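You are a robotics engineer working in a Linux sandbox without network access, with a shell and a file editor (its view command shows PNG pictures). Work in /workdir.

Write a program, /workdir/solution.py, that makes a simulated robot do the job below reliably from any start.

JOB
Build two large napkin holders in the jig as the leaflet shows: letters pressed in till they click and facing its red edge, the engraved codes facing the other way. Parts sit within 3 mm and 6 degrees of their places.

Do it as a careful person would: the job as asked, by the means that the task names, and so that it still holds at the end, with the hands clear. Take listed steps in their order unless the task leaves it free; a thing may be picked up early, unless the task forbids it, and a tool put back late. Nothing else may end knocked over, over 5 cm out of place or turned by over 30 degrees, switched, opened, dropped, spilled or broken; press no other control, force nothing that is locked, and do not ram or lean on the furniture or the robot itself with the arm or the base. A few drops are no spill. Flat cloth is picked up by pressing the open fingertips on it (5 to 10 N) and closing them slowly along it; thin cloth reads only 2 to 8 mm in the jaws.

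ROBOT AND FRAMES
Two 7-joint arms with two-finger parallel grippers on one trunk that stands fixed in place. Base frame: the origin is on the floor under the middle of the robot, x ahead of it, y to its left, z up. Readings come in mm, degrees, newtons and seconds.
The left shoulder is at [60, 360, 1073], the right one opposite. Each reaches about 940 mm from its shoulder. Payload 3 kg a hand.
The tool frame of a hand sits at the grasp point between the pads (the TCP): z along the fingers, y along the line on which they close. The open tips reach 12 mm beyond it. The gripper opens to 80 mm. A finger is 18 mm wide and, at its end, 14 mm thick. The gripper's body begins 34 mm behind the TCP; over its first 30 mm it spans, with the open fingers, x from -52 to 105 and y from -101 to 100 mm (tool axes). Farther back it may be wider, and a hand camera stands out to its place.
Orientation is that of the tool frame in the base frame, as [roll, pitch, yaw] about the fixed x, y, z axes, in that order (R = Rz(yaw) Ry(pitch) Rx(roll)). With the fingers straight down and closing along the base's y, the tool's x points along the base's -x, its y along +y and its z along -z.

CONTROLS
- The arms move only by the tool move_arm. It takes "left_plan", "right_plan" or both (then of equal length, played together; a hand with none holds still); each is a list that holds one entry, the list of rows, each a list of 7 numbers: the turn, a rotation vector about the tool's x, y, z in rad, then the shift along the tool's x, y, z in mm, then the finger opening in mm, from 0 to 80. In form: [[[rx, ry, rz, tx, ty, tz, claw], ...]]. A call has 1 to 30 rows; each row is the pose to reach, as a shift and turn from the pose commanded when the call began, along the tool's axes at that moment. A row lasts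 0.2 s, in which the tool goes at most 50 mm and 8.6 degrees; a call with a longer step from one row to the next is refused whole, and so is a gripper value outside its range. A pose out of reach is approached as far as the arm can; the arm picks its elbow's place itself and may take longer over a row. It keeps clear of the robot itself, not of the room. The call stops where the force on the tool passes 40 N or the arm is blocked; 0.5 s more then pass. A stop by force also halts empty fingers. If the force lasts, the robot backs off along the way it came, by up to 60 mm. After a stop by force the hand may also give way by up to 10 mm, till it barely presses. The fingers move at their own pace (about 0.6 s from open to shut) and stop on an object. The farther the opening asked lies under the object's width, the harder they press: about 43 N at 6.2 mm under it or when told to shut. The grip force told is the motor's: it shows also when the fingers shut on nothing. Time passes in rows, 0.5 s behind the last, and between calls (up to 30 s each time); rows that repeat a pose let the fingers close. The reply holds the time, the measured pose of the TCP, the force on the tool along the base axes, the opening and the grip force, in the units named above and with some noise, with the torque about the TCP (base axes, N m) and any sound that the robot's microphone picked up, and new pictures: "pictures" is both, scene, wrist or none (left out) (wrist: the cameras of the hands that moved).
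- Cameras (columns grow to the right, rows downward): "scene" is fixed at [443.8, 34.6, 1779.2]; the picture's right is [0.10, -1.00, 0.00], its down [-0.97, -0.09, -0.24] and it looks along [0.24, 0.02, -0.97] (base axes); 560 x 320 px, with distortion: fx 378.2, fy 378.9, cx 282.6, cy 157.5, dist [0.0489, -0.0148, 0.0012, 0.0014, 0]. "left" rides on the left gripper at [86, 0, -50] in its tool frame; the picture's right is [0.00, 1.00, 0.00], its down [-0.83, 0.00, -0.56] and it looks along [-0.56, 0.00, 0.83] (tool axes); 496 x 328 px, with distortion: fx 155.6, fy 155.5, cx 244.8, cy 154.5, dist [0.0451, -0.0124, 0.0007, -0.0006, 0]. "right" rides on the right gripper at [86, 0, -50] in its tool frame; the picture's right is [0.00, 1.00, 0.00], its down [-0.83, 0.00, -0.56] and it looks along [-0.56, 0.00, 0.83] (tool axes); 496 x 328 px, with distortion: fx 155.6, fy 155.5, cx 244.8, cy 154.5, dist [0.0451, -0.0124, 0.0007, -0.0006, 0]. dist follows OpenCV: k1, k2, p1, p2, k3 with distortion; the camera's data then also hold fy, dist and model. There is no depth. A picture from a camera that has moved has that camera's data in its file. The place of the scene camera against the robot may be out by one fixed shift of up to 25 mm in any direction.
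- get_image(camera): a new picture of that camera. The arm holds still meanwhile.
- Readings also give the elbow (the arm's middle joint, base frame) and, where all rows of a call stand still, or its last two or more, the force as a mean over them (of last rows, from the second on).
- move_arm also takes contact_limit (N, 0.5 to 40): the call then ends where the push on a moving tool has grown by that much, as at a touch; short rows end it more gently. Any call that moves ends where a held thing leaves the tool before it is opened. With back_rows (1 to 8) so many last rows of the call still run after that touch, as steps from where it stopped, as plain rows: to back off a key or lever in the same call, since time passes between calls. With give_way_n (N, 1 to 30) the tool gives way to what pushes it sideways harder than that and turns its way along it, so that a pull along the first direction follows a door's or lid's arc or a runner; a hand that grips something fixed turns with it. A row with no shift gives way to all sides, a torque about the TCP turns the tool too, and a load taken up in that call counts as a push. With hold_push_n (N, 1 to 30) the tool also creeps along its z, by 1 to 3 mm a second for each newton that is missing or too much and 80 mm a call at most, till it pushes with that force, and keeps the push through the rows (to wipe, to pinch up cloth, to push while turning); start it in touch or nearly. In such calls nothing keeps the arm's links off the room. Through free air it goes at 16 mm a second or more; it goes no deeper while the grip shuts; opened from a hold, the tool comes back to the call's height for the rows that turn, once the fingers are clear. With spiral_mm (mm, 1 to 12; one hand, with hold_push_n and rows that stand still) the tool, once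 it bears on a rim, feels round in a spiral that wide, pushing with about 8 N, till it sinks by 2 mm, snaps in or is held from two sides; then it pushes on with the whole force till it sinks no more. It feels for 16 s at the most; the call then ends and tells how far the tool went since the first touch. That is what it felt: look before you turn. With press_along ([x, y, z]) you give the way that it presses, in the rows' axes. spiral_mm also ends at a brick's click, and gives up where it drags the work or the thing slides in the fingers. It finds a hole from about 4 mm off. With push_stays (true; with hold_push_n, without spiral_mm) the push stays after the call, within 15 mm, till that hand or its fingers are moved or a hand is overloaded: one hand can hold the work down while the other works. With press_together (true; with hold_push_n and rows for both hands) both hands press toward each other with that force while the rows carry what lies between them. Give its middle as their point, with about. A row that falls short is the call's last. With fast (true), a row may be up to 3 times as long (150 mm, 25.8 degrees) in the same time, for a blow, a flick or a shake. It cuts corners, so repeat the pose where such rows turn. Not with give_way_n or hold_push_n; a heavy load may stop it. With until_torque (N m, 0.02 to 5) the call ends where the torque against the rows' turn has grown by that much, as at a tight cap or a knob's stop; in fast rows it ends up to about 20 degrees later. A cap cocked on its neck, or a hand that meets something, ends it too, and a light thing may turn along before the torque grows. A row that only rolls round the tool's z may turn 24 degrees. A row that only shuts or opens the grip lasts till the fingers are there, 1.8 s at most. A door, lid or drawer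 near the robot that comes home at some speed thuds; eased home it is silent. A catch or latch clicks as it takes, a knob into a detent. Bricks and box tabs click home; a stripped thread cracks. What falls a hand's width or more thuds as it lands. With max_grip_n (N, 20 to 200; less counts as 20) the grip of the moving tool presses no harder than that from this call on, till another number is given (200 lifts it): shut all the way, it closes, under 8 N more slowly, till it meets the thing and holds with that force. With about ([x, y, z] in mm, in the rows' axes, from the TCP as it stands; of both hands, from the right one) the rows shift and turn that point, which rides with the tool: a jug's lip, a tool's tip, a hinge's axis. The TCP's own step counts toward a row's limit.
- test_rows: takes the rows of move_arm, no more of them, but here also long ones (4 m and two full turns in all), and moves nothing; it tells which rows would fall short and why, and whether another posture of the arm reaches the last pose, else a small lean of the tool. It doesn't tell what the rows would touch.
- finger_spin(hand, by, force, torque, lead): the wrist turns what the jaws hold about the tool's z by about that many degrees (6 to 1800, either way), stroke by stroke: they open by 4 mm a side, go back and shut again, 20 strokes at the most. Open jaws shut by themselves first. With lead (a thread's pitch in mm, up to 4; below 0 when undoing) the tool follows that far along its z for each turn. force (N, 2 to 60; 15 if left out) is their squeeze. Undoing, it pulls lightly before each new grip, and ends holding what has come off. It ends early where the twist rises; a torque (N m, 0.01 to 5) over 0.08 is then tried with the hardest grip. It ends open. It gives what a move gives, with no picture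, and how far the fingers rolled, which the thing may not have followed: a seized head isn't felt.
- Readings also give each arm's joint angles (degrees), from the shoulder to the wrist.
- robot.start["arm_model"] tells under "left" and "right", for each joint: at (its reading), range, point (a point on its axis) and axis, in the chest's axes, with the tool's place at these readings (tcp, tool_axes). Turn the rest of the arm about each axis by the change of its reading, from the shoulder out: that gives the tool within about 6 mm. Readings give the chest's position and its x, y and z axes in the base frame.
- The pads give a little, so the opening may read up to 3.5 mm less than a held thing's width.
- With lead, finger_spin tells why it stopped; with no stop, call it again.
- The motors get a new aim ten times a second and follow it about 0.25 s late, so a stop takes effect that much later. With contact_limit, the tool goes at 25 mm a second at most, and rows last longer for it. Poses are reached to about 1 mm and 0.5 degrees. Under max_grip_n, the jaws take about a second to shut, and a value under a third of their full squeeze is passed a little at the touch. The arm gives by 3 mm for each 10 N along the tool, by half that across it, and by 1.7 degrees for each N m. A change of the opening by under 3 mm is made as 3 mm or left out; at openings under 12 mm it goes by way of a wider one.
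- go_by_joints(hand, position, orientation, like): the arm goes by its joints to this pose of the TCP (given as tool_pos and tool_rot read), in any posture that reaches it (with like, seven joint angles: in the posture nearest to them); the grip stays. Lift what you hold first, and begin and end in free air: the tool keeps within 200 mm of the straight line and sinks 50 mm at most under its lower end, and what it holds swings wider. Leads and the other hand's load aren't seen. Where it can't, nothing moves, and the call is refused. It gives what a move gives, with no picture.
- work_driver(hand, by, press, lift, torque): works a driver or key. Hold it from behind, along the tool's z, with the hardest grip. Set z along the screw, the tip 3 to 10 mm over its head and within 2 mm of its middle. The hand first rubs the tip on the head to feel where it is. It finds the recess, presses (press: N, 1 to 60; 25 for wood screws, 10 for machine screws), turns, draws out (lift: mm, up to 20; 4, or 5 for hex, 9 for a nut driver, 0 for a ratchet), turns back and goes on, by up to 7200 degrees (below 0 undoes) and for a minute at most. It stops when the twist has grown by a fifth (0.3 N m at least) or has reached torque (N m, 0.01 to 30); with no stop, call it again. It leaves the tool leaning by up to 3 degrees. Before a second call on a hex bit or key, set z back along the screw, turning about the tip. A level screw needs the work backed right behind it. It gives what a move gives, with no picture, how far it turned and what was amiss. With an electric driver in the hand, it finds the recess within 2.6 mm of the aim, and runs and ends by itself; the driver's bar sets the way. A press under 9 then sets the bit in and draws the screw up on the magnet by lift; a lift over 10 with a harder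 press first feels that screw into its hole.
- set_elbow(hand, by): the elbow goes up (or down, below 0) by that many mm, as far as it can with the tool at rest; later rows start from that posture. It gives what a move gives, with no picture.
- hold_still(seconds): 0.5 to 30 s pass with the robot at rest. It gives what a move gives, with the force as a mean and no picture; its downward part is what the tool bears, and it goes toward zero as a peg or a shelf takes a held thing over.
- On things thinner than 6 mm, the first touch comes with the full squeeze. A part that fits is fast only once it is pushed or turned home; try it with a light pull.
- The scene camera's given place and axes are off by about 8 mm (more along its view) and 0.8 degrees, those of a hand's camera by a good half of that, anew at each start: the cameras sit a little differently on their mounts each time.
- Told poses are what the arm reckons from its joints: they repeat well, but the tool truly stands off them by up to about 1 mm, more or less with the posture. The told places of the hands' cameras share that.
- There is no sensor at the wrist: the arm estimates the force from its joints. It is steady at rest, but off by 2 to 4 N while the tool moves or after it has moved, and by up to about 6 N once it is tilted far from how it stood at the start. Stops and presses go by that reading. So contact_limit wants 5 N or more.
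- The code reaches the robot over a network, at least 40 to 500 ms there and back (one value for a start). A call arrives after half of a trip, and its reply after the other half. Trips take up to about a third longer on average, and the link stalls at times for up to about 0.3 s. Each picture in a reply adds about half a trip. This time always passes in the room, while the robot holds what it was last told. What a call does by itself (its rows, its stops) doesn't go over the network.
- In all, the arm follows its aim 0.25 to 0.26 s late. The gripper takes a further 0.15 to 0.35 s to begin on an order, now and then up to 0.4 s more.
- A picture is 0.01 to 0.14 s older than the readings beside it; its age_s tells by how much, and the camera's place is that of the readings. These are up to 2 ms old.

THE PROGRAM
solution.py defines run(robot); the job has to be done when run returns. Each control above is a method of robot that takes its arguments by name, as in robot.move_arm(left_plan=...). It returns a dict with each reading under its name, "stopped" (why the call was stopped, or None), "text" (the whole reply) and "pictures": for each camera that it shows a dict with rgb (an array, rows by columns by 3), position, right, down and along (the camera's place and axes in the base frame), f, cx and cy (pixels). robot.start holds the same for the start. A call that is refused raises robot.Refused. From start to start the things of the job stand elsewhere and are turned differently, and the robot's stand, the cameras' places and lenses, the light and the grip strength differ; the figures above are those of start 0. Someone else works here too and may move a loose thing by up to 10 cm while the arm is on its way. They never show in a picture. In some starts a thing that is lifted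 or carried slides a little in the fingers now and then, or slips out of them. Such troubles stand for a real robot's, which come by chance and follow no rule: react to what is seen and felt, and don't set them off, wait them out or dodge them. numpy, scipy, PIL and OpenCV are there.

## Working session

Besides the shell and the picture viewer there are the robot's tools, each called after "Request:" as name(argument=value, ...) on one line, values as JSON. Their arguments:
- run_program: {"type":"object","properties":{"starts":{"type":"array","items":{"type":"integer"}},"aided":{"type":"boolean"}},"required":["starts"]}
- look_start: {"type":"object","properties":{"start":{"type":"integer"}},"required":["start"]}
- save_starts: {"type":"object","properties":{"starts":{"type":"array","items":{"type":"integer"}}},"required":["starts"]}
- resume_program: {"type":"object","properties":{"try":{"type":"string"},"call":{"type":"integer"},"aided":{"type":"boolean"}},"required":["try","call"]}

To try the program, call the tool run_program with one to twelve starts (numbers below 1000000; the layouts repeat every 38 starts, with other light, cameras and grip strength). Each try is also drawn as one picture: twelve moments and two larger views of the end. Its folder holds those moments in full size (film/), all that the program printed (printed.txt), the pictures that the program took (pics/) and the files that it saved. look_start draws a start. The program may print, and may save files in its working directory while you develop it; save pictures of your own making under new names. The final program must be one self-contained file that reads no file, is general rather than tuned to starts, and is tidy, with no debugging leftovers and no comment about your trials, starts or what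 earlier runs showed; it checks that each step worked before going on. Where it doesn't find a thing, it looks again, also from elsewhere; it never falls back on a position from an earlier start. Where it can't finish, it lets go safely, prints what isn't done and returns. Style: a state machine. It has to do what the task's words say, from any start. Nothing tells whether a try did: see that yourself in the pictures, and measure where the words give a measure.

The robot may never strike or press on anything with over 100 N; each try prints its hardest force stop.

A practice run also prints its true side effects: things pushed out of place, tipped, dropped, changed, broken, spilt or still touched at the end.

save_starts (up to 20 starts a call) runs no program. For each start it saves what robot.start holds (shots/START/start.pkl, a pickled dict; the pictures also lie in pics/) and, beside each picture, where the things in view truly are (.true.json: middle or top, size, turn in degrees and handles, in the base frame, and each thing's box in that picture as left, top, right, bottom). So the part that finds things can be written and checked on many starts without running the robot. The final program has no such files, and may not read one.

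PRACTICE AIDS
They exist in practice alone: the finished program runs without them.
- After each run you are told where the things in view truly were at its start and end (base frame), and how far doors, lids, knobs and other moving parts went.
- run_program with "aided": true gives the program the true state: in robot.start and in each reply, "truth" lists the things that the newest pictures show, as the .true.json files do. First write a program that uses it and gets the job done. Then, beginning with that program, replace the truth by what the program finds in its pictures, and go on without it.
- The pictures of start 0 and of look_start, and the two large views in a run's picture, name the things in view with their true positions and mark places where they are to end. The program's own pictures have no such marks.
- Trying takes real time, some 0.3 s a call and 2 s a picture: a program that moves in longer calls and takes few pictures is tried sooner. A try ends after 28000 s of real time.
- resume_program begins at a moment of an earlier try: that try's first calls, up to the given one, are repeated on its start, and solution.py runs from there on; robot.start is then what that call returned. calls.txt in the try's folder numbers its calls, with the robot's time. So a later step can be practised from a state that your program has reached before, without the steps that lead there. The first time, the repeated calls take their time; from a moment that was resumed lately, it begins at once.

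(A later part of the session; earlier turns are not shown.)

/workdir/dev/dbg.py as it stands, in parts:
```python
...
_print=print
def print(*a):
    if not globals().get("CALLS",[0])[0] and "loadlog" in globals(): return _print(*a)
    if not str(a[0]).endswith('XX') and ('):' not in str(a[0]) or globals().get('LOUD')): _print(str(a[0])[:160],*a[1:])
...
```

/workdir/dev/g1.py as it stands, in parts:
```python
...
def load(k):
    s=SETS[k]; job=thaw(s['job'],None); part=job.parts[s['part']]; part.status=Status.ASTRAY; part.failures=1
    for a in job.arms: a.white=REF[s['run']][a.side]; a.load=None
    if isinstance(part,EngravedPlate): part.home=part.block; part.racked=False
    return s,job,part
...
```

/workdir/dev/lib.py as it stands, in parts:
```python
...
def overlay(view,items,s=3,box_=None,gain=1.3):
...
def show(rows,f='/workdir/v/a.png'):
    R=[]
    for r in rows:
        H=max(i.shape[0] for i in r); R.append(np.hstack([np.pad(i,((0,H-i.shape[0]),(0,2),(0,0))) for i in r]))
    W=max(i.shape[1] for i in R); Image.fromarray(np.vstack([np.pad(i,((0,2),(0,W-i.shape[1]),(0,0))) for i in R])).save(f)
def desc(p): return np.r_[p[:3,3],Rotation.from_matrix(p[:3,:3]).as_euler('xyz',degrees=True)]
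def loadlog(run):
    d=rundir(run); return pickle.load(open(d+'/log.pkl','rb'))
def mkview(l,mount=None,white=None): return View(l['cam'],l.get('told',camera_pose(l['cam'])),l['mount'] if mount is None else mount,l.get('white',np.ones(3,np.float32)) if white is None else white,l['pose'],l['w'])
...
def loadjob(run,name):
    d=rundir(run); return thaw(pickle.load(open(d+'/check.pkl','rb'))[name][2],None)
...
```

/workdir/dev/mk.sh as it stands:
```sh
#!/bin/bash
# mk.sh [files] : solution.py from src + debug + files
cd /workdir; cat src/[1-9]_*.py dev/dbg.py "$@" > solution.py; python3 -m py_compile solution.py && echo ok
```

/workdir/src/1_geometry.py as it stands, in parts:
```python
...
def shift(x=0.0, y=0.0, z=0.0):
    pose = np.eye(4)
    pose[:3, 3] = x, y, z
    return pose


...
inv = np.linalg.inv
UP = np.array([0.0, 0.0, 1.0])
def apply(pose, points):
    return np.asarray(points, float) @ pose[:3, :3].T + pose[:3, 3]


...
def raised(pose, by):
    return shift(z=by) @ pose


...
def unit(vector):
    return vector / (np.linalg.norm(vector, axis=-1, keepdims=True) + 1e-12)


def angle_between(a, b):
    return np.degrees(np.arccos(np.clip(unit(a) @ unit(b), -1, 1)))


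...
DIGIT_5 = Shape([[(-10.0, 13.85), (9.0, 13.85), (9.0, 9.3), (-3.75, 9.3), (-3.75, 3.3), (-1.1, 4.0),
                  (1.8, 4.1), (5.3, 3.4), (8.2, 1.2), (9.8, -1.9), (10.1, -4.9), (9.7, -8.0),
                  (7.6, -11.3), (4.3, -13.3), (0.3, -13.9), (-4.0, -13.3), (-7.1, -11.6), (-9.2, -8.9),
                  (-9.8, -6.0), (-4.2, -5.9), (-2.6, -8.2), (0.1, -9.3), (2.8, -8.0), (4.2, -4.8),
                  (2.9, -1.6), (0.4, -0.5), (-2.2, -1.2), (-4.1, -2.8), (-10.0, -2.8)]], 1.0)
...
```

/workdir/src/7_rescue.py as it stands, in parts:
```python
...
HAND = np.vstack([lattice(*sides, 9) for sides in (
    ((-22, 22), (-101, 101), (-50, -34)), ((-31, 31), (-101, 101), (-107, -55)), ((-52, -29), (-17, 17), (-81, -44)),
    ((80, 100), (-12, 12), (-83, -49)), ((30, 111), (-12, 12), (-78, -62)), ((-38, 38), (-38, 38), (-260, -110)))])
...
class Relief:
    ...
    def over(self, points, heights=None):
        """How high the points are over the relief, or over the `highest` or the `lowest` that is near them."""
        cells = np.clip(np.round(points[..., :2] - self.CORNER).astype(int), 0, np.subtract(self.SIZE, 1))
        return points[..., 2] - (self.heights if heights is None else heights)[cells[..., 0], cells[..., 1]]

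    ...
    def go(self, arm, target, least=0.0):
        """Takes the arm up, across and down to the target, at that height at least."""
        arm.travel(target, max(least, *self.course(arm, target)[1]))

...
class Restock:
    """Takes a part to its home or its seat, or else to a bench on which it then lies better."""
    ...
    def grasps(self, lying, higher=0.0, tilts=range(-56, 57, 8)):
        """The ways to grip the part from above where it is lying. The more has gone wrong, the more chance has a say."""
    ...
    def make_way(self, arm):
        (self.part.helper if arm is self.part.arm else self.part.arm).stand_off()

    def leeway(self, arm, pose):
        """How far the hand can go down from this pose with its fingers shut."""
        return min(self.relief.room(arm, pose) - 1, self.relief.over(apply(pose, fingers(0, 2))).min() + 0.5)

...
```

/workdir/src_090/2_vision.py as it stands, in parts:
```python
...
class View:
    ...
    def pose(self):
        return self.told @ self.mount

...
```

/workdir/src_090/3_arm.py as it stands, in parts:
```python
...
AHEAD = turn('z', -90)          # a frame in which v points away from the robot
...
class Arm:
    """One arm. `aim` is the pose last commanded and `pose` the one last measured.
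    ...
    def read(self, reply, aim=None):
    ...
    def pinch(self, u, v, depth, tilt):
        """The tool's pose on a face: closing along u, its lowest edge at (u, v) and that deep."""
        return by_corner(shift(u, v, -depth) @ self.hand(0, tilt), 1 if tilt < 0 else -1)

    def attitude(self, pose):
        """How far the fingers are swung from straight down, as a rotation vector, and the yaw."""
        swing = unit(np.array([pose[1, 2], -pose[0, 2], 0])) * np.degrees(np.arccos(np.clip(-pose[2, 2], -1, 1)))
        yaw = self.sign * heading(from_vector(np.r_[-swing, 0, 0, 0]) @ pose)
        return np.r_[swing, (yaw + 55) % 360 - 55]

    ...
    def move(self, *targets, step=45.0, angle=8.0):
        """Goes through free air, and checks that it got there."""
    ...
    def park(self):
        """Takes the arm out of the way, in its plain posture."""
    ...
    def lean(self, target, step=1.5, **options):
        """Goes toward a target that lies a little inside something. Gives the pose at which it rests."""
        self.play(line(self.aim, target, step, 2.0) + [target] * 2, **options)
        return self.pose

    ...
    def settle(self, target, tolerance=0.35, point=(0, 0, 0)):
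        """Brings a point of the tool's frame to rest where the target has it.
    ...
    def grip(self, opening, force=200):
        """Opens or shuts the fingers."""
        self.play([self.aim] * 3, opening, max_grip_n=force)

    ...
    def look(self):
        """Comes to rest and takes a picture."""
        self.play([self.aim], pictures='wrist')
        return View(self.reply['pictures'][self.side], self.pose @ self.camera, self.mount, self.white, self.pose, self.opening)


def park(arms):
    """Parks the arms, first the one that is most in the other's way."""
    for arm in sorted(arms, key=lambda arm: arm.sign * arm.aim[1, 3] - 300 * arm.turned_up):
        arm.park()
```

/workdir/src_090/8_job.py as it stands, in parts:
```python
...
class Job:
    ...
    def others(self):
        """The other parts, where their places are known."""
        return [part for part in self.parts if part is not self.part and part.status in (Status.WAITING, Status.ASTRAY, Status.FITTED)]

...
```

```bash
cd /workdir && sed -n '331,370p' runs/094_start222/notes.txt | cut -c1-170; sed -n '224,385p' runs/094_start215/notes.txt | grep -v joints | cut -c1-150 | head -75; python3 - <<'EOF'
exec(open('/workdir/dev/lib.py').read())
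L=loadlog('094_start222'); job=loadjob('094_start222','RESTOCK:right_5'); p=job.part
ims=[overlay(mkview(L[i]),[(p.shape,p.pose)],4,True) for i in (130,131,132)]
L=loadlog('094_start215'); job=loadjob('094_start215','RESTOCK:left_K'); p=job.part
print(desc(inv(p.kit.pocket)@p.pose))
ims2=[overlay(mkview(L[i]),[(p.shape,p.pose)],4,True) for i in (107,108,109)]
show([ims,ims2])
EOF
```

```text
[966,132] == RESTOCK:right_5 1872
[969,132] joints right [  55.   -1.  -39.  129.   -1.   52. -119.] 4.1
[971,132] nudge left [  0. -40.   0.] [-45.   0.   0.] 13.69
[978,132] drag [-0.14 -0.38  1.8 ] [-1.1 -0.3  5.7]
[979,132] drag [-0.14 -0.38  2.  ] [-0.9 -0.3  5.6]
[980,132] drag [-0.14 -0.38  2.  ] [-0.9 -0.3  5.5]
[981,132] drag [-0.11  0.22 -0.21] [-0.6  0.2  2.9]
[982,132] drag [-0.09  0.22  0.19] [-0.5  0.5  3.2]
[983,132] drag [ 0.64  0.02 -0.11] [-0.1 -0.4  1.5]
[984,132] drag [ 0.26  0.42 -0.1 ] [-0.6 -0.4  2.7]
[985,132] drag [ 0.39 -0.18  0.  ] [-1.7 -0.7  2.6]
[986,132] drag [ 0.21 -0.18 -0.1 ] [ 0.2 -0.6  2.6]
[987,132] drag [ 0.14 -0.28  0.  ] [-1.7 -0.4  1.8]
[988,132] drag [-0.04 -0.28  0.  ] [-1.   0.1  3.1]
[989,132] == SEARCH:right_5+ 1932
[992,132] joints left [  34.   -1.  -19.  129.   -1.   52. -119.] 2.9
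[995,132] joints right [  51.   -1.  -35.  129.   -1.   52. -119.] 2.1
[1011,135] examine right 5 [-71.73 140.8    9.2  113.56  69.43 148.71] 0.00 2
[1028,139] lead [ 86.   -43.     6.39] 1.10
[1042,142] examine right 5 [-71.55 155.93  -1.09  13.52 -22.32  53.87] 0.87 3
[1042,142] == RESTOCK:right_5+ 2015
[1045,142] joints right [  27.   -1.  -11.  129.    0.   52. -120.] 2.9
[1047,142] nudge left [  0. -36.   0.] [-45.   0.   0.] 11.68
[1054,142] drag [-0.12 -0.01  0.83] [-0.8 -1.5  4.2]
[1055,142] drag [-0.12  0.09  0.83] [-0.9 -1.4  4.5]
[1056,142] drag [-0.12  0.09  0.83] [-0.8 -1.3  4.6]
[1057,142] drag [-0.1  -0.01 -0.41] [-0.6 -0.3  1.8]
[1058,142] drag [-0.07  0.19  0.09] [-0.4 -0.8  2.8]
[1059,142] drag [ 0.35  0.09 -0.11] [-0.3  0.   3.2]
[1060,142] drag [0.18 0.09 0.  ] [-0.1 -0.8  2.5]
[1061,142] drag [-0.3  -0.31 -0.2 ] [-1.4 -0.2  2.6]
[1062,142] drag [ 0.03 -0.01  0.  ] [0.5 0.2 2.1]
[1063,142] drag [ 0.35 -0.21 -0.6 ] [ 0.1 -0.3  1.8]
[1064,142] drag [ 0.38 -0.11  0.3 ] [0.3 0.4 3.3]
[1065,142] == SEARCH:right_5++ 2074
[1068,142] joints left [  26.   -1.  -10.  129.   -0.   52. -119.] 2.5
[1071,142] joints right [  27.   -1.  -12.  129.    0.   52. -119.] 1.3
[1087,145] examine right 5 [ -60.75  143.06   16.2   -86.82  -34.68 -113.57] 0.17 1
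[1102,148] examine right 5 [-71.66 155.81  -1.26  12.7  -20.62  54.38] 0.91 6
[1102,148] == RESTOCK:right_5++ 2135
[718,106] examine left K [  46.5    83.48    6.15 -175.    -89.44 -106.09] 0.75 1
[736,109] examine left K [  46.98   83.88    5.44 -161.53  -89.47 -119.66] 0.73 3
[736,109] == RESTOCK:left_K 1231
[741,109] nudge right [  0. -56.   0.] [-22.  12.   0.] 18.03
[748,109] drag [-0.27 -0.15  0.28] [-2.5 -1.6 -0.5]
[749,109] drag [-0.27 -0.15  0.28] [-2.7 -1.5 -0.6]
[750,109] drag [-0.27 -0.15  0.28] [-2.6 -1.7 -0.5]
[751,109] drag [-0.14  0.15 -0.2 ] [-1.3 -1.7 -1.1]
[752,109] drag [-0.01 -0.25  0.6 ] [-1.5 -0.8 -1.3]
[753,109] drag [ 0.32  0.55 -0.3 ] [-2.5 -0.4 -1.4]
[754,109] drag [ 0.25 -0.05  0.6 ] [-3.  -0.4 -1.3]
[755,109] drag [-0.32  0.05  0.2 ] [-2.3  0.1 -0.8]
[756,109] == SEARCH:left_K+ 1274
[779,113] lead [-88. -46.   6.] 0.50
[794,116] examine left K [  46.08   83.14    7.17 -103.    -89.34 -178.44] 0.74 1
[812,119] examine left K [  47.03   84.29    5.34 -121.56  -89.43 -159.88] 0.70 3
[812,119] == RESTOCK:left_K+ 1350
[817,119] nudge right [  0. -56.   0.] [-22.  12.   0.] 18.09
[824,119] drag [ 0.17 -0.24  0.38] [-2.9  0.3  1.1]
[825,119] drag [ 0.17 -0.24  0.38] [-3.1  0.1  1.2]
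[826,119] drag [ 0.17 -0.24  0.38] [-3.   0.2  1.2]
[827,119] drag [-0.2   0.06 -0.1 ] [-1.9  0.9  1.7]
[828,119] drag [ 0.23  0.16 -0.5 ] [-2.5  0.7  1.8]
[829,119] drag [ 0.36  0.06 -0.2 ] [-1.5  0.2  1.1]
[830,119] drag [ 0.09 -0.04 -0.1 ] [-1.  -0.2  1.9]
[831,119] drag [ 0.42 -0.24 -0.1 ] [-2.1 -0.4  2.1]
[832,119] == SEARCH:left_K++ 1393
[855,123] lead [-88. -46.   6.] 0.47
[870,126] examine left K [  46.14   83.22    6.88 -111.7   -89.58 -169.59] 0.75 1
[888,129] examine left K [  46.86   83.94    5.53 -138.54  -89.57 -142.66] 0.72 3
[888,129] == RESTOCK:left_K++ 1469
[893,129] nudge right [  0. -56.   0.] [-17.  19.   0.] 18.05
[902,129] drag [0.33 0.21 0.58] [-3.3  0.9  0.2]
[903,129] drag [0.33 0.21 0.58] [-3.4  0.8  0.2]
[904,129] drag [0.33 0.21 0.58] [-3.3  1.   0.2]
[905,129] drag [ 0.07  0.09 -0.1 ] [-2.4  0.2  0.7]
[906,129] drag [ 0.51 -0.43 -0.1 ] [-3.   0.1 -0.2]
[907,129] drag [-0.04 -0.25  0.7 ] [-4.   1.  -0.4]
[908,129] drag [-0.1  -0.67  0.6 ] [-3.9  1.1 -0.9]
[909,129] drag [-0.16 -0.59  0.8 ] [-4.   0.  -0.4]
[910,129] == SEARCH:left_K+++ 1522
[933,133] lead [-91. -43.   6.] 0.52
[948,136] examine left K [  46.24   83.35    6.81 -172.19  -89.71 -108.87] 0.75 1
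[966,139] examine left K [  46.91   84.      5.57 -138.62  -89.56 -142.64] 0.73 3
[966,139] == RESTOCK:left_K+++ 1599
[971,139] nudge right [  0. -56.   0.] [-20.  15.   0.] 18.05
[978,139] drag [-0.03  0.07  0.08] [-1.8 -0.9  0. ]
[979,139] drag [-0.03  0.07  0.08] [-1.8 -0.8  0.1]
[980,139] drag [-0.03  0.07  0.08] [-1.8 -0.9  0.1]
[981,139] drag [-0.14 -0.44 -0.2 ] [-2.1 -0.3 -0.1]
[982,139] drag [-0.05  0.34 -0.5 ] [-3.1 -0.3 -0.8]
[983,139] drag [ 0.24 -0.27 -0.3 ] [-3.4 -0.4 -0.4]
[984,139] drag [-0.27 -0.19  0.1 ] [-2.9 -0.6 -0.7]
[985,139] drag [-0.08  0.   -0.4 ] [-2.7 -1.  -0.8]
[986,139] == SEARCH:left_K++++ 1643
[1009,143] lead [-88. -43.   6.] 0.47
[1024,146] examine left K [ 46.37  83.39   6.56 164.6  -89.54 -85.62] 0.77 1
[1042,149] examine left K [  46.82   83.85    5.71 -166.2   -89.6  -114.93] 0.76 3
[1042,149] == RESTOCK:left_K++++ 1721
[1047,149] nudge right [  0. -56.   0.] [-41.  19.   0.] 17.32
[1054,149] drag [-0.06  0.21 -0.22] [-2.7 -0.5 -1.3]
[1055,149] drag [-0.06  0.21 -0.22] [-2.5 -0.3 -1.2]
[1056,149] drag [-0.06  0.21 -0.22] [-2.7 -0.6 -1.2]
[1057,149] drag [ 0.55 -0.04 -0.4 ] [-2.1  0.8 -1.5]
[1058,149] drag [-0.04 -0.38  0.4 ] [-2.8  0.3 -0.5]
[1059,149] drag [0.37 0.07 0.6 ] [-2.   0.1 -1. ]
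[1060,149] drag [-0.12  0.22 -0.3 ] [-2.7 -0.3 -0.6]
[1061,149] drag [-0.1  -0.23  0.4 ] [-2.9  0.  -0.2]
[1062,149] drag [ 0.41 -0.17 -0.1 ] [-2.4 -0.2 -0.9]
[1063,149] drag [-0.58  0.18  0.  ] [-2.6  0.6 -0.4]
[1064,149] drag [ 0.03 -0.07 -0.3 ] [-2.   0.7  0.2]
[1065,149] == SEARCH:left_K+++++ 1771
[1088,153] lead [-91. -43.   6.] 0.37
[1104,156] examine left K [  46.32   83.24    6.94 -105.26  -89.52 -176.02] 0.75 1
[1122,159] examine left K [  46.89   83.94    5.68 -123.64  -89.59 -157.61] 0.72 3
[   0.98  -45.62   17.74 -161.53  -89.47 -119.66]
```

View /workdir/v/a.png

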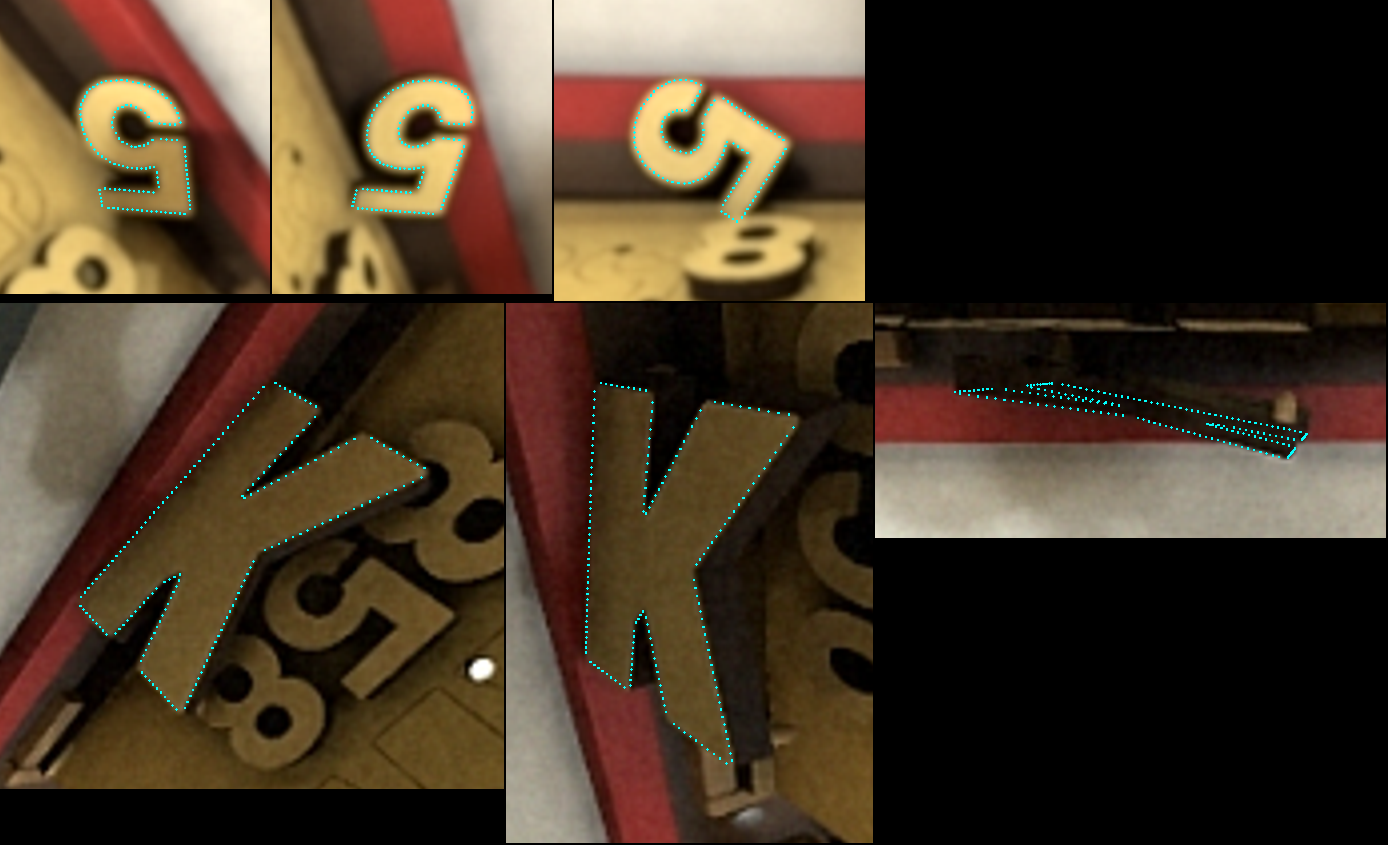

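```bash
cd /workdir && cat > dev/t1.py <<'EOF'
exec(open('/workdir/dev/lib.py').read())
import time
Arm.reaches=lambda self,*t: True
cases=['094_start222/RESTOCK:right_5','094_start215/RESTOCK:left_K','093_start38/RESTOCK:left_last_8','093_start44/RESTOCK:right_last_8','093_start47/RESTOCK:left_last_8','093_start49/RESTOCK:right_last_8','093_start43/RESTOCK:left_last_8','093_start43/RESTOCK:right_last_8','093_start48/RESTOCK:left_last_8','093_start48/RESTOCK:right_last_8']
for a in cases:
    run,name=a.split('/')
    try: job=loadjob(run,name)
    except KeyError: continue
    part=job.part; part.failures=part.moves=0
    r=Restock(part,job.kits,job.others())
    print(a,apply(inv(part.kit.pocket)@part.pose,(0,0,-2.75)).round(1),'tilt %.0f'%angle_between(part.pose[:3,2],UP))
    for d,lift in ((9,0),(5,0),(5,2),(1,0),(1,3),(1,6)):
        r.relief.highest=cv2.dilate(r.relief.heights,np.ones((d,d)))-lift
        G=r.grasps(part.pose,0,range(-58,59,2)); G.sort(key=lambda g:g.cost)
        print('   ',d,lift,len(G),[(g.arm.side[0],round(g.cost),round(g.width),*g.arm.attitude(g.tool)[[0,1,3]].round().astype(int).tolist()) for g in G[:3]])
EOF
python3 dev/t1.py; python3 -c "
import json,glob
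f=sorted(glob.glob('/workdir/shots/*/pics/*scene*.true.json')+glob.glob('/workdir/shots/*/*scene*.true.json'))[0]
d=json.load(open(f)); print(f); print([t['name'] for t in (d if isinstance(d,list) else d.get('things',d))])"
```

```text
094_start222/RESTOCK:right_5 [ -9.5 -40.5   8.2] tilt 22
    9 0 0 []
    5 0 0 []
    5 2 0 []
    1 0 0 []
    1 3 0 []
    1 6 2 [('l', 24, 30, -2, -36, -4), ('r', 30, 30, -2, -36, 4)]
094_start215/RESTOCK:left_K [  1.5 -42.9  17.8] tilt 90
    9 0 0 []
    5 0 0 []
    5 2 0 []
    1 0 0 []
    1 3 0 []
    1 6 0 []
093_start38/RESTOCK:left_last_8 [  1.2 -40.3  11.5] tilt 93
    9 0 0 []
    5 0 0 []
    5 2 0 []
    1 0 0 []
    1 3 3 [('r', 9, 28, 3, -40, -4), ('r', 10, 28, 3, -48, -4), ('l', 14, 28, 3, -40, 4)]
    1 6 23 [('r', 8, 28, 3, -40, -4), ('r', 9, 28, 3, -38, -4), ('r', 9, 28, 3, -38, -4)]
093_start44/RESTOCK:right_last_8 [ 19.2 -38.6  13.8] tilt 91
    9 0 0 []
    5 0 0 []
    5 2 0 []
    1 0 0 []
    1 3 3 [('r', 16, 20, 2, -36, -3), ('r', 22, 23, -7, -33, 174), ('r', 23, 23, 2, -36, -3)]
    1 6 10 [('r', 15, 20, 2, -36, -3), ('r', 17, 20, 2, -38, -3), ('r', 21, 23, -7, -33, 174)]
093_start47/RESTOCK:left_last_8 [ 36.  -34.7  10.8] tilt 91
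    9 0 0 []
    5 0 0 []
    5 2 0 []
    1 0 0 []
    1 3 0 []
    1 6 0 []
093_start49/RESTOCK:right_last_8 [  2.7 -38.4  10.3] tilt 92
    9 0 0 []
    5 0 0 []
    5 2 0 []
    1 0 0 []
    1 3 0 []
    1 6 9 [('r', 16, 28, 2, -38, -3), ('r', 16, 28, 2, -36, -3), ('r', 17, 28, 2, -40, -3)]
093_start43/RESTOCK:right_last_8 [ -2.2 -40.5  10.7] tilt 93
    9 0 0 []
    5 0 0 []
    5 2 1 [('l', 40, 27, 15, -52, -4)]
    1 0 1 [('l', 40, 27, 15, -52, -4)]
    1 3 9 [('r', 13, 28, 1, -38, -2), ('l', 13, 28, 1, -38, 2), ('l', 22, 28, 3, -38, 2)]
    1 6 37 [('r', 12, 28, 1, -38, -2), ('l', 12, 28, 1, -38, 2), ('r', 12, 28, 1, -36, -2)]
093_start48/RESTOCK:left_last_8 [  3.1 -43.7  11.1] tilt 91
    9 0 0 []
    5 0 0 []
    5 2 2 [('r', 30, 28, 4, -50, -1), ('l', 31, 28, 4, -50, 1)]
    1 0 2 [('r', 25, 28, -4, -48, -5), ('l', 30, 28, -4, -48, 5)]
    1 3 24 [('r', 10, 28, 2, -38, -2), ('r', 11, 28, 2, -40, -2), ('l', 12, 28, 2, -38, 2)]
    1 6 83 [('r', 8, 28, 2, -36, -2), ('r', 8, 28, 2, -38, -2), ('r', 9, 28, 2, -38, -2)]
/workdir/shots/0/pics/000_scene.true.json
['large slotted foot', 'large engraved plate', 'large drilled plate', 'large slotted foot', 'large engraved plate', 'large drilled plate', 'large letter k', 'large letter n', 'large digit eight', 'large digit five', 'large digit eight', 'large letter k', 'large letter n', 'large digit eight', 'large digit five', 'large digit eight']
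```

```bash
cd /workdir && cat dev/rs.py; cat dev/dbg.py; python3 dev/rs.py 094_start222 RESTOCK:right_5; cut -c1-300 dev/s.py | head -30
```

```text
import sys,glob,pickle,base64,numpy as np
d=sorted(glob.glob(f'/workdir/runs/{sys.argv[1]}*'))[0]; C=pickle.load(open(d+'/check.pkl','rb'))[sys.argv[2]]
for n,o in C[2]:
    if n=='Arm' and 'model' not in o:
        s=pickle.load(open(f"/workdir/shots/{int(d.split('start')[-1])%38}/start.pkl",'rb')); o['model']=s['arm_model'][o['side']]; o['chest']=np.eye(4); o['chest'][:3,3]=s['chest position']
open('/workdir/dev/s.py','w').write(f'STATE={base64.b64encode(pickle.dumps(C))!r}\nFROM={sys.argv[2]!r}\nTO={(sys.argv[3:] or [None])[0]!r}\n'); print(d.split('/')[-1],C[0])


# ---- debug
import pickle, base64, io, time
np.set_printoptions(precision=2,suppress=True,linewidth=200)
_print=print
def print(*a):
    if not globals().get("CALLS",[0])[0] and "loadlog" in globals(): return _print(*a)
    if not str(a[0]).endswith('XX') and ('):' not in str(a[0]) or globals().get('LOUD')): _print(str(a[0])[:160],*a[1:])
def desc(p): return np.r_[p[:3,3],Rotation.from_matrix(p[:3,:3]).as_euler('xyz',degrees=True)]
def extra(text):
    return ' | '.join(l for l in text.split('\n') if l.strip() and not any(l.startswith(k) for k in ('stops so far','time_s','left_','right_','chest','left joints','right joints')))
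LOG=[]; CHECK={}; CALLS=[0]; OUT=[]; HOOK={}
def note(*a): OUT.append(f'[{CALLS[0]},{len(LOG)-1}] '+' '.join('%.2f'%x if isinstance(x,float) else str(x) for x in a))
class Counting:
    def __init__(s,r): s.r=r; s.start=r.start; s.Refused=r.Refused; s.t=r.start['time_s']; s.dt=0
    def __getattr__(s,n):
        def call(**k):
            reply=getattr(s.r,n)(**k); CALLS[0]+=1; s.last=reply
            if 'time_s' in reply and n!='get_image': s.dt=reply['time_s']-s.t; s.t=reply['time_s']; s.gf={h:reply[h+'_gripper_force'] for h in ('left','right')}
            t=extra(reply.get('text',''))
            if n not in('get_image','test_rows') and t and 'changed by as much' not in t and t!='heard: snap': note('  !',n,t[:200])
            return reply
        return call
_look=Arm.look
def look(self):
    v=_look(self); reply=self.robot.last
    LOG.append(dict(side=self.side,cam=dict(reply['pictures'][self.side]),pose=self.pose,w=self.opening,mount=self.mount,white=self.white,told=v.told,truth=reply.get('truth'),call=CALLS[0],q=self.joints))
    v.idx=len(LOG)-1; v.truth=reply.get('truth') or []
    return v
Arm.look=look
def truths(a,names=('digit','letter')):
    if not globals().get('TRUTHS'): return []
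    return [(t['name'][-5:],t['centre'],t['yaw'],t['tilt']) for t in a.look().truth if any(n in t['name'] for n in names) and t['centre'][2]>765]
_move=Arm.move
def move(self,*t,**k):
    try: return _move(self,*t,**k)
    except Failed:
        note('MOVE FAILED target',desc(t[-1]),'at',desc(self.pose),'q',self.joints); raise
Arm.move=move
def freeze(job):
    """The job's state as plain data, with references to its objects, shapes and enums by name."""
    objs=[job,*job.arms,*job.kits,*job.parts]; G={id(v):k for k,v in globals().items() if isinstance(v,Shape)}
    def enc(v):
        for i,o in enumerate(objs):
            if v is o: return ('@obj',i)
        if id(v) in G: return ('@glob',G[id(v)])
        if isinstance(v,Enum): return ('@enum',v.name)
        if isinstance(v,Glyph): return ('@glyph',GLYPHS.index(v))
        if isinstance(v,(list,tuple)): return [enc(x) for x in v]
        return v
    return [(type(o).__name__,{k:enc(v) for k,v in vars(o).items() if k not in('robot','rescue','pictures','reply')}) for o in objs]
def thaw(data,robot):
    objs=[object.__new__(globals()[n]) for n,_ in data]
    def dec(v):
        if isinstance(v,list): return [dec(x) for x in v]
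        if isinstance(v,tuple): return {'@obj':lambda i:objs[i],'@glob':lambda k:globals()[k],'@enum':lambda k:Status.__members__.get(k) or State[k],'@glyph':lambda i:GLYPHS[i]}[v[0]](v[1])
        return v
    for o,(n,d) in zip(objs,data):
        vars(o).update({k:dec(v) for k,v in d.items()})
        if n in('Job','Arm'): o.robot=robot
    for o in objs:
        if isinstance(o,Part) and not hasattr(o,'body'):
            o.moves=0; o.body=np.vstack([o.shape.points,o.shape.points-(0,0,o.shape.thickness)]+([o.glyph.pins-(0,0,PIN_LENGTH)] if isinstance(o,Character) else []))
            if isinstance(o,Plate): o.block=o.kit.other.place(315,22.5,51.3)
            if isinstance(o,DrilledPlate): o.home=o.block
    for o in objs:
        if isinstance(o,Part) and not hasattr(o,'misses'): o.misses=[]
        if isinstance(o,Part) and not hasattr(o,'sought'): o.sought=[]
        if isinstance(o,EngravedPlate) and not hasattr(o,'racked'): o.racked=abs(o.home[2,2])<0.5
    return objs[0]
class Stop(Exception): pass
def checkpoint(job,state):
    name=state.name+(':'+job.part.name.replace(' ','_') if job.part and state.name not in('CHOOSE','INSPECT','FINISH') else '')
    if state.name!='CHOOSE':
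        while name in CHECK: name+='+'
        CHECK[name]=(CALLS[0],state.name,freeze(job))
        note('==',name,'%.0f'%job.robot.t)
        if name==globals().get('TO'): raise Stop
        if 'check' in HOOK: HOOK['check'](job,state)
def main(robot):
    if 'STATE' in globals():
        CALLS[0],state,data=pickle.loads(base64.b64decode(STATE)); job=thaw(data,robot)
        job.run(State[state])
    else: Job(robot).run()
def run(robot):
    try: main(Counting(robot))
    except Stop: print('stopped')
    finally:
        pickle.dump(LOG,open('log.pkl','wb')); pickle.dump(CHECK,open('check.pkl','wb')); open('notes.txt','w').write('\n'.join(OUT)+'\n')
094_start222 966
STATE=b'gASV1hYBAAAAAABNxgOMB1JFU1RPQ0uUXZQojANKb2KUfZQojARhcm1zlF2UKIwEQG9iapRLAYaUaAZLAoaUZYwEa2l0c5RdlChoBksDhpRoBksEhpRljAVwYXJ0c5RdlChoBksFhpRoBksGhpRoBksHhpRoBksIhpRoBksJhpRoBksKhpRoBksLhpRoBksMhpRoBksNhpRoBksOhpRoBksPhpRoBksQhpRoBksRhpRoBksShpRoBksThpRoBksUhpRljAZmYXVsdHOUXZSMBHBhcnSUaAZLD4aU
FROM='RESTOCK:right_5'
TO=None
```

```bash
cd /workdir && cat > dev/x1.py <<'EOF'
PUSHLOOK=False; TUCKLOOK=False
import warnings; warnings.filterwarnings('ignore')
def tr(arm,part):
    ts=[t for t in arm.look().truth if part.shape is DIGIT_5 and 'five' in t['name'] and t['centre'][2]<770 and abs(t['centre'][1]-part.pose[1,3])<60]
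    return [(t['centre'],t['yaw'],t['tilt']) for t in ts]
def restock(self):
    part=self.part; r=Restock(part,self.kits,self.others()); park(self.arms); arm=part.helper
    r.make_way(arm); arm.grip(0)
    print('pose',desc(part.pose), 'normal',part.pose[:3,2])
    n=part.pose[:3,2]; up=unit(UP-n*n[2]); print('uphill',up)
    for name,top,tilt,way,depth in (('high',part.pose[:3,3]+4*up,40,(-10,0,0),2),('mid',part.pose[:3,3],40,(-10,0,0),4),('mid',part.pose[:3,3],40,(0,8,0),2),('low',part.pose[:3,3]-5*up,44,(-10,0,0),2)):
        pose=shift(*top)@AHEAD@arm.pinch(0,0,0,tilt)
        print(name,top,'leeway %.1f'%r.leeway(arm,pose),'true %.1f'%r.relief.over(apply(pose,HAND)).min())
        r.relief.go(arm,raised(pose,14)); t0=tr(arm,part); arm.settle(raised(pose,5),0.6); arm.lean(pose); log=[]
        for step in [np.zeros(3)]*2+[np.array(way)/5]*5:
            pose=shift(*step)@raised(pose,max((arm.pose-pose)[2,3]-depth,-3))
            arm.lean(pose,1,contact_limit=20); log.append((apply(arm.pose,(-9,0,12)).round(1).tolist(),arm.force.round(0).tolist()))
        arm.move(raised(arm.aim,20)); t1=tr(arm,part)
        for l in log: _print('   ',l)
        print(t0,t1)
    raise Stop
Job.restock=restock
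EOF
dev/mk.sh dev/x1.py dev/s.py
```

```text
ok
```

Request:
resume_program(try="094_start222", call=966, aided=true)

```text
start 222: the program ran to its end; ended at 3154 s after 622 calls; force stops 9, the hardest at 43 N; side effects: none; picture: runs/095_start222/film.png
truly, at the start (base frame, mm): large slotted foot middle [555.0, 220.0, 758.0], turned -90.0 degrees; large engraved plate middle [645.0, 220.0, 804.0], turned -90.0 degrees; large drilled plate middle [778.0, 220.0, 797.0], turned -90.0 degrees; large slotted foot middle [555.0, -410.0, 758.0], turned -90.0 degrees; large engraved plate middle [645.0, -410.0, 804.0], turned -90.0 degrees; large drilled plate middle [777.0, -410.0, 797.0], turned -90.0 degrees; large letter k middle [626.0, 46.0, 755.0], turned -90.0 degrees; large letter n middle [626.0, -26.0, 755.0], turned -90.0 degrees; large digit eight middle [558.0, 10.0, 755.0], turned -90.0 degrees; large digit five middle [558.0, 62.0, 755.0], turned -90.0 degrees; large digit eight middle [558.0, -42.0, 755.0], turned -90.0 degrees; large letter k middle [626.0, -236.0, 755.0], turned -90.0 degrees; large letter n middle [626.0, -164.0, 755.0], turned -90.0 degrees; large digit eight middle [558.0, -148.0, 755.0], turned -90.0 degrees; large digit five middle [558.0, -252.0, 755.0], turned -90.0 degrees; large digit eight middle [558.0, -200.0, 755.0], turned -90.0 degrees
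truly, at the end (base frame, mm): large slotted foot middle [755.0, 0.0, 753.0], turned -90.0 degrees; large engraved plate middle [777.0, -1.0, 806.0], turned 90.0 degrees; large drilled plate middle [733.0, -190.0, 805.0], turned -90.0 degrees; large slotted foot middle [755.0, -190.0, 753.0], turned -90.0 degrees; large engraved plate middle [778.0, -190.0, 806.0], turned 90.0 degrees; large drilled plate middle [733.0, 0.0, 805.0], turned -91.0 degrees; large letter k middle [729.0, 21.0, 830.0], turned -91.0 degrees; large letter n middle [729.0, -19.0, 830.0], turned -91.0 degrees; large digit eight middle [729.0, 24.0, 785.0], turned -91.0 degrees; large digit five middle [729.0, 1.0, 785.0], turned -91.0 degrees; large digit eight middle [729.0, -21.0, 785.0], turned -91.0 degrees; large letter k middle [730.0, -170.0, 830.0], turned -90.0 degrees; large letter n middle [730.0, -209.0, 830.0], turned -90.0 degrees; large digit eight middle [558.0, -148.0, 755.0], turned -90.0 degrees; large digit five middle [718.0, -182.0, 755.0], turned -26.0 degrees; large digit eight middle [665.0, -103.0, 745.0], turned 97.0 degrees
-0.38  0.    0.92]
uphill [ 0.92 -0.    0.38]
high [ 716.77 -180.87  761.09] leeway -90.2 true 6.9
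    ([716.6, -180.8, 760.1], [0.0, 1.0, 4.0])
    ([716.5, -181.1, 759.8], [-0.0, 2.0, 6.0])
    ([714.4, -181.1, 759.1], [0.0, 1.0, 6.0])
    ([712.5, -180.5, 758.2], [-0.0, 1.0, 6.0])
    ([710.3, -181.0, 757.2], [-1.0, 1.0, 5.0])
    ([709.2, -181.0, 756.7], [0.0, 1.0, 6.0])
    ([706.5, -180.5, 755.7], [-0.0, 0.0, 4.0])
[([716.0, -182.0, 754.0], -32.0, 23)] [([717.0, -182.0, 754.0], -31.0, 23)]
mid [ 713.07 -180.87  759.56] leeway -86.6 true 10.6
pose [ 714.54 -181.96  759.69   12.85  -19.87  -32.47] normal [-0.4  -0.01  0.92]
uphill [0.92 0.02 0.4 ]
high [ 718.21 -181.87  761.28] leeway -91.5 true 7.1
    ([717.4, -182.2, 760.3], [-2.0, 1.0, 6.0])
    ([717.4, -182.4, 760.2], [-2.0, 1.0, 8.0])
    ([716.7, -182.2, 759.8], [-1.0, 2.0, 7.0])
    ([714.4, -181.4, 758.8], [-0.0, 0.0, 4.0])
    ([711.6, -182.3, 757.6], [-1.0, 0.0, 7.0])
    ([710.4, -182.3, 757.1], [0.0, 1.0, 7.0])
    ([707.7, -181.8, 755.9], [0.0, 1.0, 6.0])
[([717.0, -182.0, 754.0], -30.0, 23)] [([717.0, -182.0, 754.0], -31.0, 24)]
mid [ 714.54 -181.96  759.69] leeway -87.9 true 10.7
    ([714.5, -182.2, 758.8], [-0.0, -0.0, 7.0])
    ([714.5, -182.3, 758.8], [-2.0, 1.0, 11.0])
    ([712.6, -182.3, 758.0], [-2.0, 2.0, 9.0])
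    ([710.4, -182.3, 756.9], [0.0, -0.0, 8.0])
    ([708.0, -182.7, 755.9], [0.0, 1.0, 8.0])
    ([706.2, -182.5, 755.1], [-1.0, 1.0, 10.0])
    ([704.5, -182.4, 754.3], [-1.0, 2.0, 9.0])
[([717.0, -182.0, 754.0], -31.0, 23)] [([717.0, -182.0, 754.0], -30.0, 24)]
mid [ 714.54 -181.96  759.69] leeway -87.9 true 10.7
    ([714.0, -182.5, 758.6], [0.0, 0.0, 8.0])
    ([713.8, -182.2, 758.4], [-0.0, 1.0, 8.0])
    ([713.6, -181.8, 758.3], [-1.0, -1.0, 8.0])
    ([713.3, -180.0, 758.1], [-2.0, -1.0, 8.0])
    ([713.2, -179.0, 758.0], [-3.0, -1.0, 9.0])
    ([713.6, -178.0, 758.3], [-2.0, -2.0, 10.0])
    ([712.9, -175.9, 758.0], [-2.0, -2.0, 8.0])
[([717.0, -182.0, 754.0], -30.0, 24)] [([717.0, -182.0, 754.0], -30.0, 24)]
low [ 709.96 -182.07  757.69] leeway 0.5 true 1.5
    ([710.0, -182.5, 756.6], [-0.0, 1.0, 8.0])
    ([710.0, -182.6, 756.6], [-1.0, 2.0, 9.0])
    ([707.9, -182.7, 755.8], [-0.0, 2.0, 8.0])
    ([705.6, -182.6, 754.7], [-1.0, 2.0, 7.0])
    ([704.3, -182.9, 754.1], [-1.0, 2.0, 8.0])
    ([702.3, -182.1, 751.8], [0.0, 1.0, 4.0])
    ([699.9, -182.4, 749.3], [0.0, 1.0, 4.0])
[([717.0, -181.0, 754.0], -29.0, 24)] [([718.0, -182.0, 755.0], -26.0, 25)]
stopped
```

```bash
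cd /workdir && grep -n "FAILED\|passed its limit" runs/095_start222/notes.txt | cut -c1-200 | head -20
```

```text
4:[975,-1]   ! move_arm stopped in row 2 (left hand): the force on the tool passed its limit at 43 N (the readings are from after the stop); the commanded pose is now the measured one
5:[975,-1] MOVE FAILED target [ 716.5  -181.14  789.88  180.    -40.     -0.  ] at [ 717.1 -186.5  805.1  180.   -41.3   -0.3] q [ 43.6  69.7  -3.1  55.6 -49.2  32.4 -99.6]
6:[975,-1] FAILED RESTOCK right 5 the left arm was stopped (stopped in row 2 (left hand): the force on the tool passed its limit at 43 N (the readings are from after the stop); the commanded pose is n
14:[1008,2]   ! move_arm stopped in row 3 (left hand): the force on the tool passed its limit at 40 N (the readings are from after the stop); the commanded pose is now the measured one
15:[1008,2] MOVE FAILED target [ 716.34 -181.25  790.43  180.    -40.     -0.  ] at [ 717.5 -180.5  864.4  179.9  -40.1    0.2] q [  48.4   61.5  -11.    63.2  -36.1   31.2 -107. ]
16:[1008,2] FAILED RESTOCK right 5 the left arm was stopped (stopped in row 3 (left hand): the force on the tool passed its limit at 40 N (the readings are from after the stop); the commanded pose is 
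24:[1040,5]   ! move_arm stopped in row 3 (left hand): the force on the tool passed its limit at 40 N (the readings are from after the stop); the commanded pose is now the measured one
25:[1040,5] MOVE FAILED target [ 716.67 -181.38  790.13  180.    -40.     -0.  ] at [ 717.9 -181.9  865.5 -179.7  -39.9   -0.1] q [  49.1   61.9  -12.    62.6  -34.3   31.7 -108.3]
26:[1040,5] FAILED RESTOCK right 5 the left arm was stopped (stopped in row 3 (left hand): the force on the tool passed its limit at 40 N (the readings are from after the stop); the commanded pose is 
35:[1074,8]   ! move_arm stopped in row 2 (left hand): the force on the tool passed its limit at 40 N (the readings are from after the stop); the commanded pose is now the measured one
36:[1074,8] MOVE FAILED target [ 716.43 -181.26  790.21  180.    -40.     -0.  ] at [ 717.9 -183.2  804.8 -179.8  -41.     0.2] q [  47.9   69.8  -11.    56.7  -39.    30.2 -102.9]
37:[1074,8] FAILED RESTOCK right 5 the left arm was stopped (stopped in row 2 (left hand): the force on the tool passed its limit at 40 N (the readings are from after the stop); the commanded pose is 
106:[1227,26] MOVE FAILED target [646.37 176.38 993.51 180.   -25.    -0.1 ] at [578.  193.1 983.6 179.3 -26.    0.1] q [  60.3   23.2  -48.5  107.2 -161.3  -32.7    4.4]
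137:[1331,36]   ! move_arm stopped in row 2 (left hand): the force on the tool passed its limit at 40 N (the readings are from after the stop); the commanded pose is now the measured one
138:[1331,36] MOVE FAILED target [ 716.   -181.07  790.26  180.    -40.     -0.  ] at [ 716.8 -181.2  865.1 -179.7  -39.8   -0.1] q [  42.3   61.3   -0.8   61.9  -47.4   35.1 -103.3]
139:[1331,36] FAILED RESTOCK right 5 the left arm was stopped (stopped in row 2 (left hand): the force on the tool passed its limit at 40 N (the readings are from after the stop); the commanded pose i
147:[1361,39]   ! move_arm stopped in row 2 (left hand): the force on the tool passed its limit at 40 N (the readings are from after the stop); the commanded pose is now the measured one
148:[1361,39] MOVE FAILED target [ 716.13 -180.95  790.13  180.    -40.     -0.  ] at [ 715.8 -180.6  864.8  180.   -39.9    0. ] q [  48.3   61.2  -10.7   63.6  -36.4   31.3 -107. ]
149:[1361,39] FAILED RESTOCK right 5 the left arm was stopped (stopped in row 2 (left hand): the force on the tool passed its limit at 40 N (the readings are from after the stop); the commanded pose i
158:[1392,42]   ! move_arm stopped in row 2 (left hand): the force on the tool passed its limit at 40 N (the readings are from after the stop); the commanded pose is now the measured one
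```

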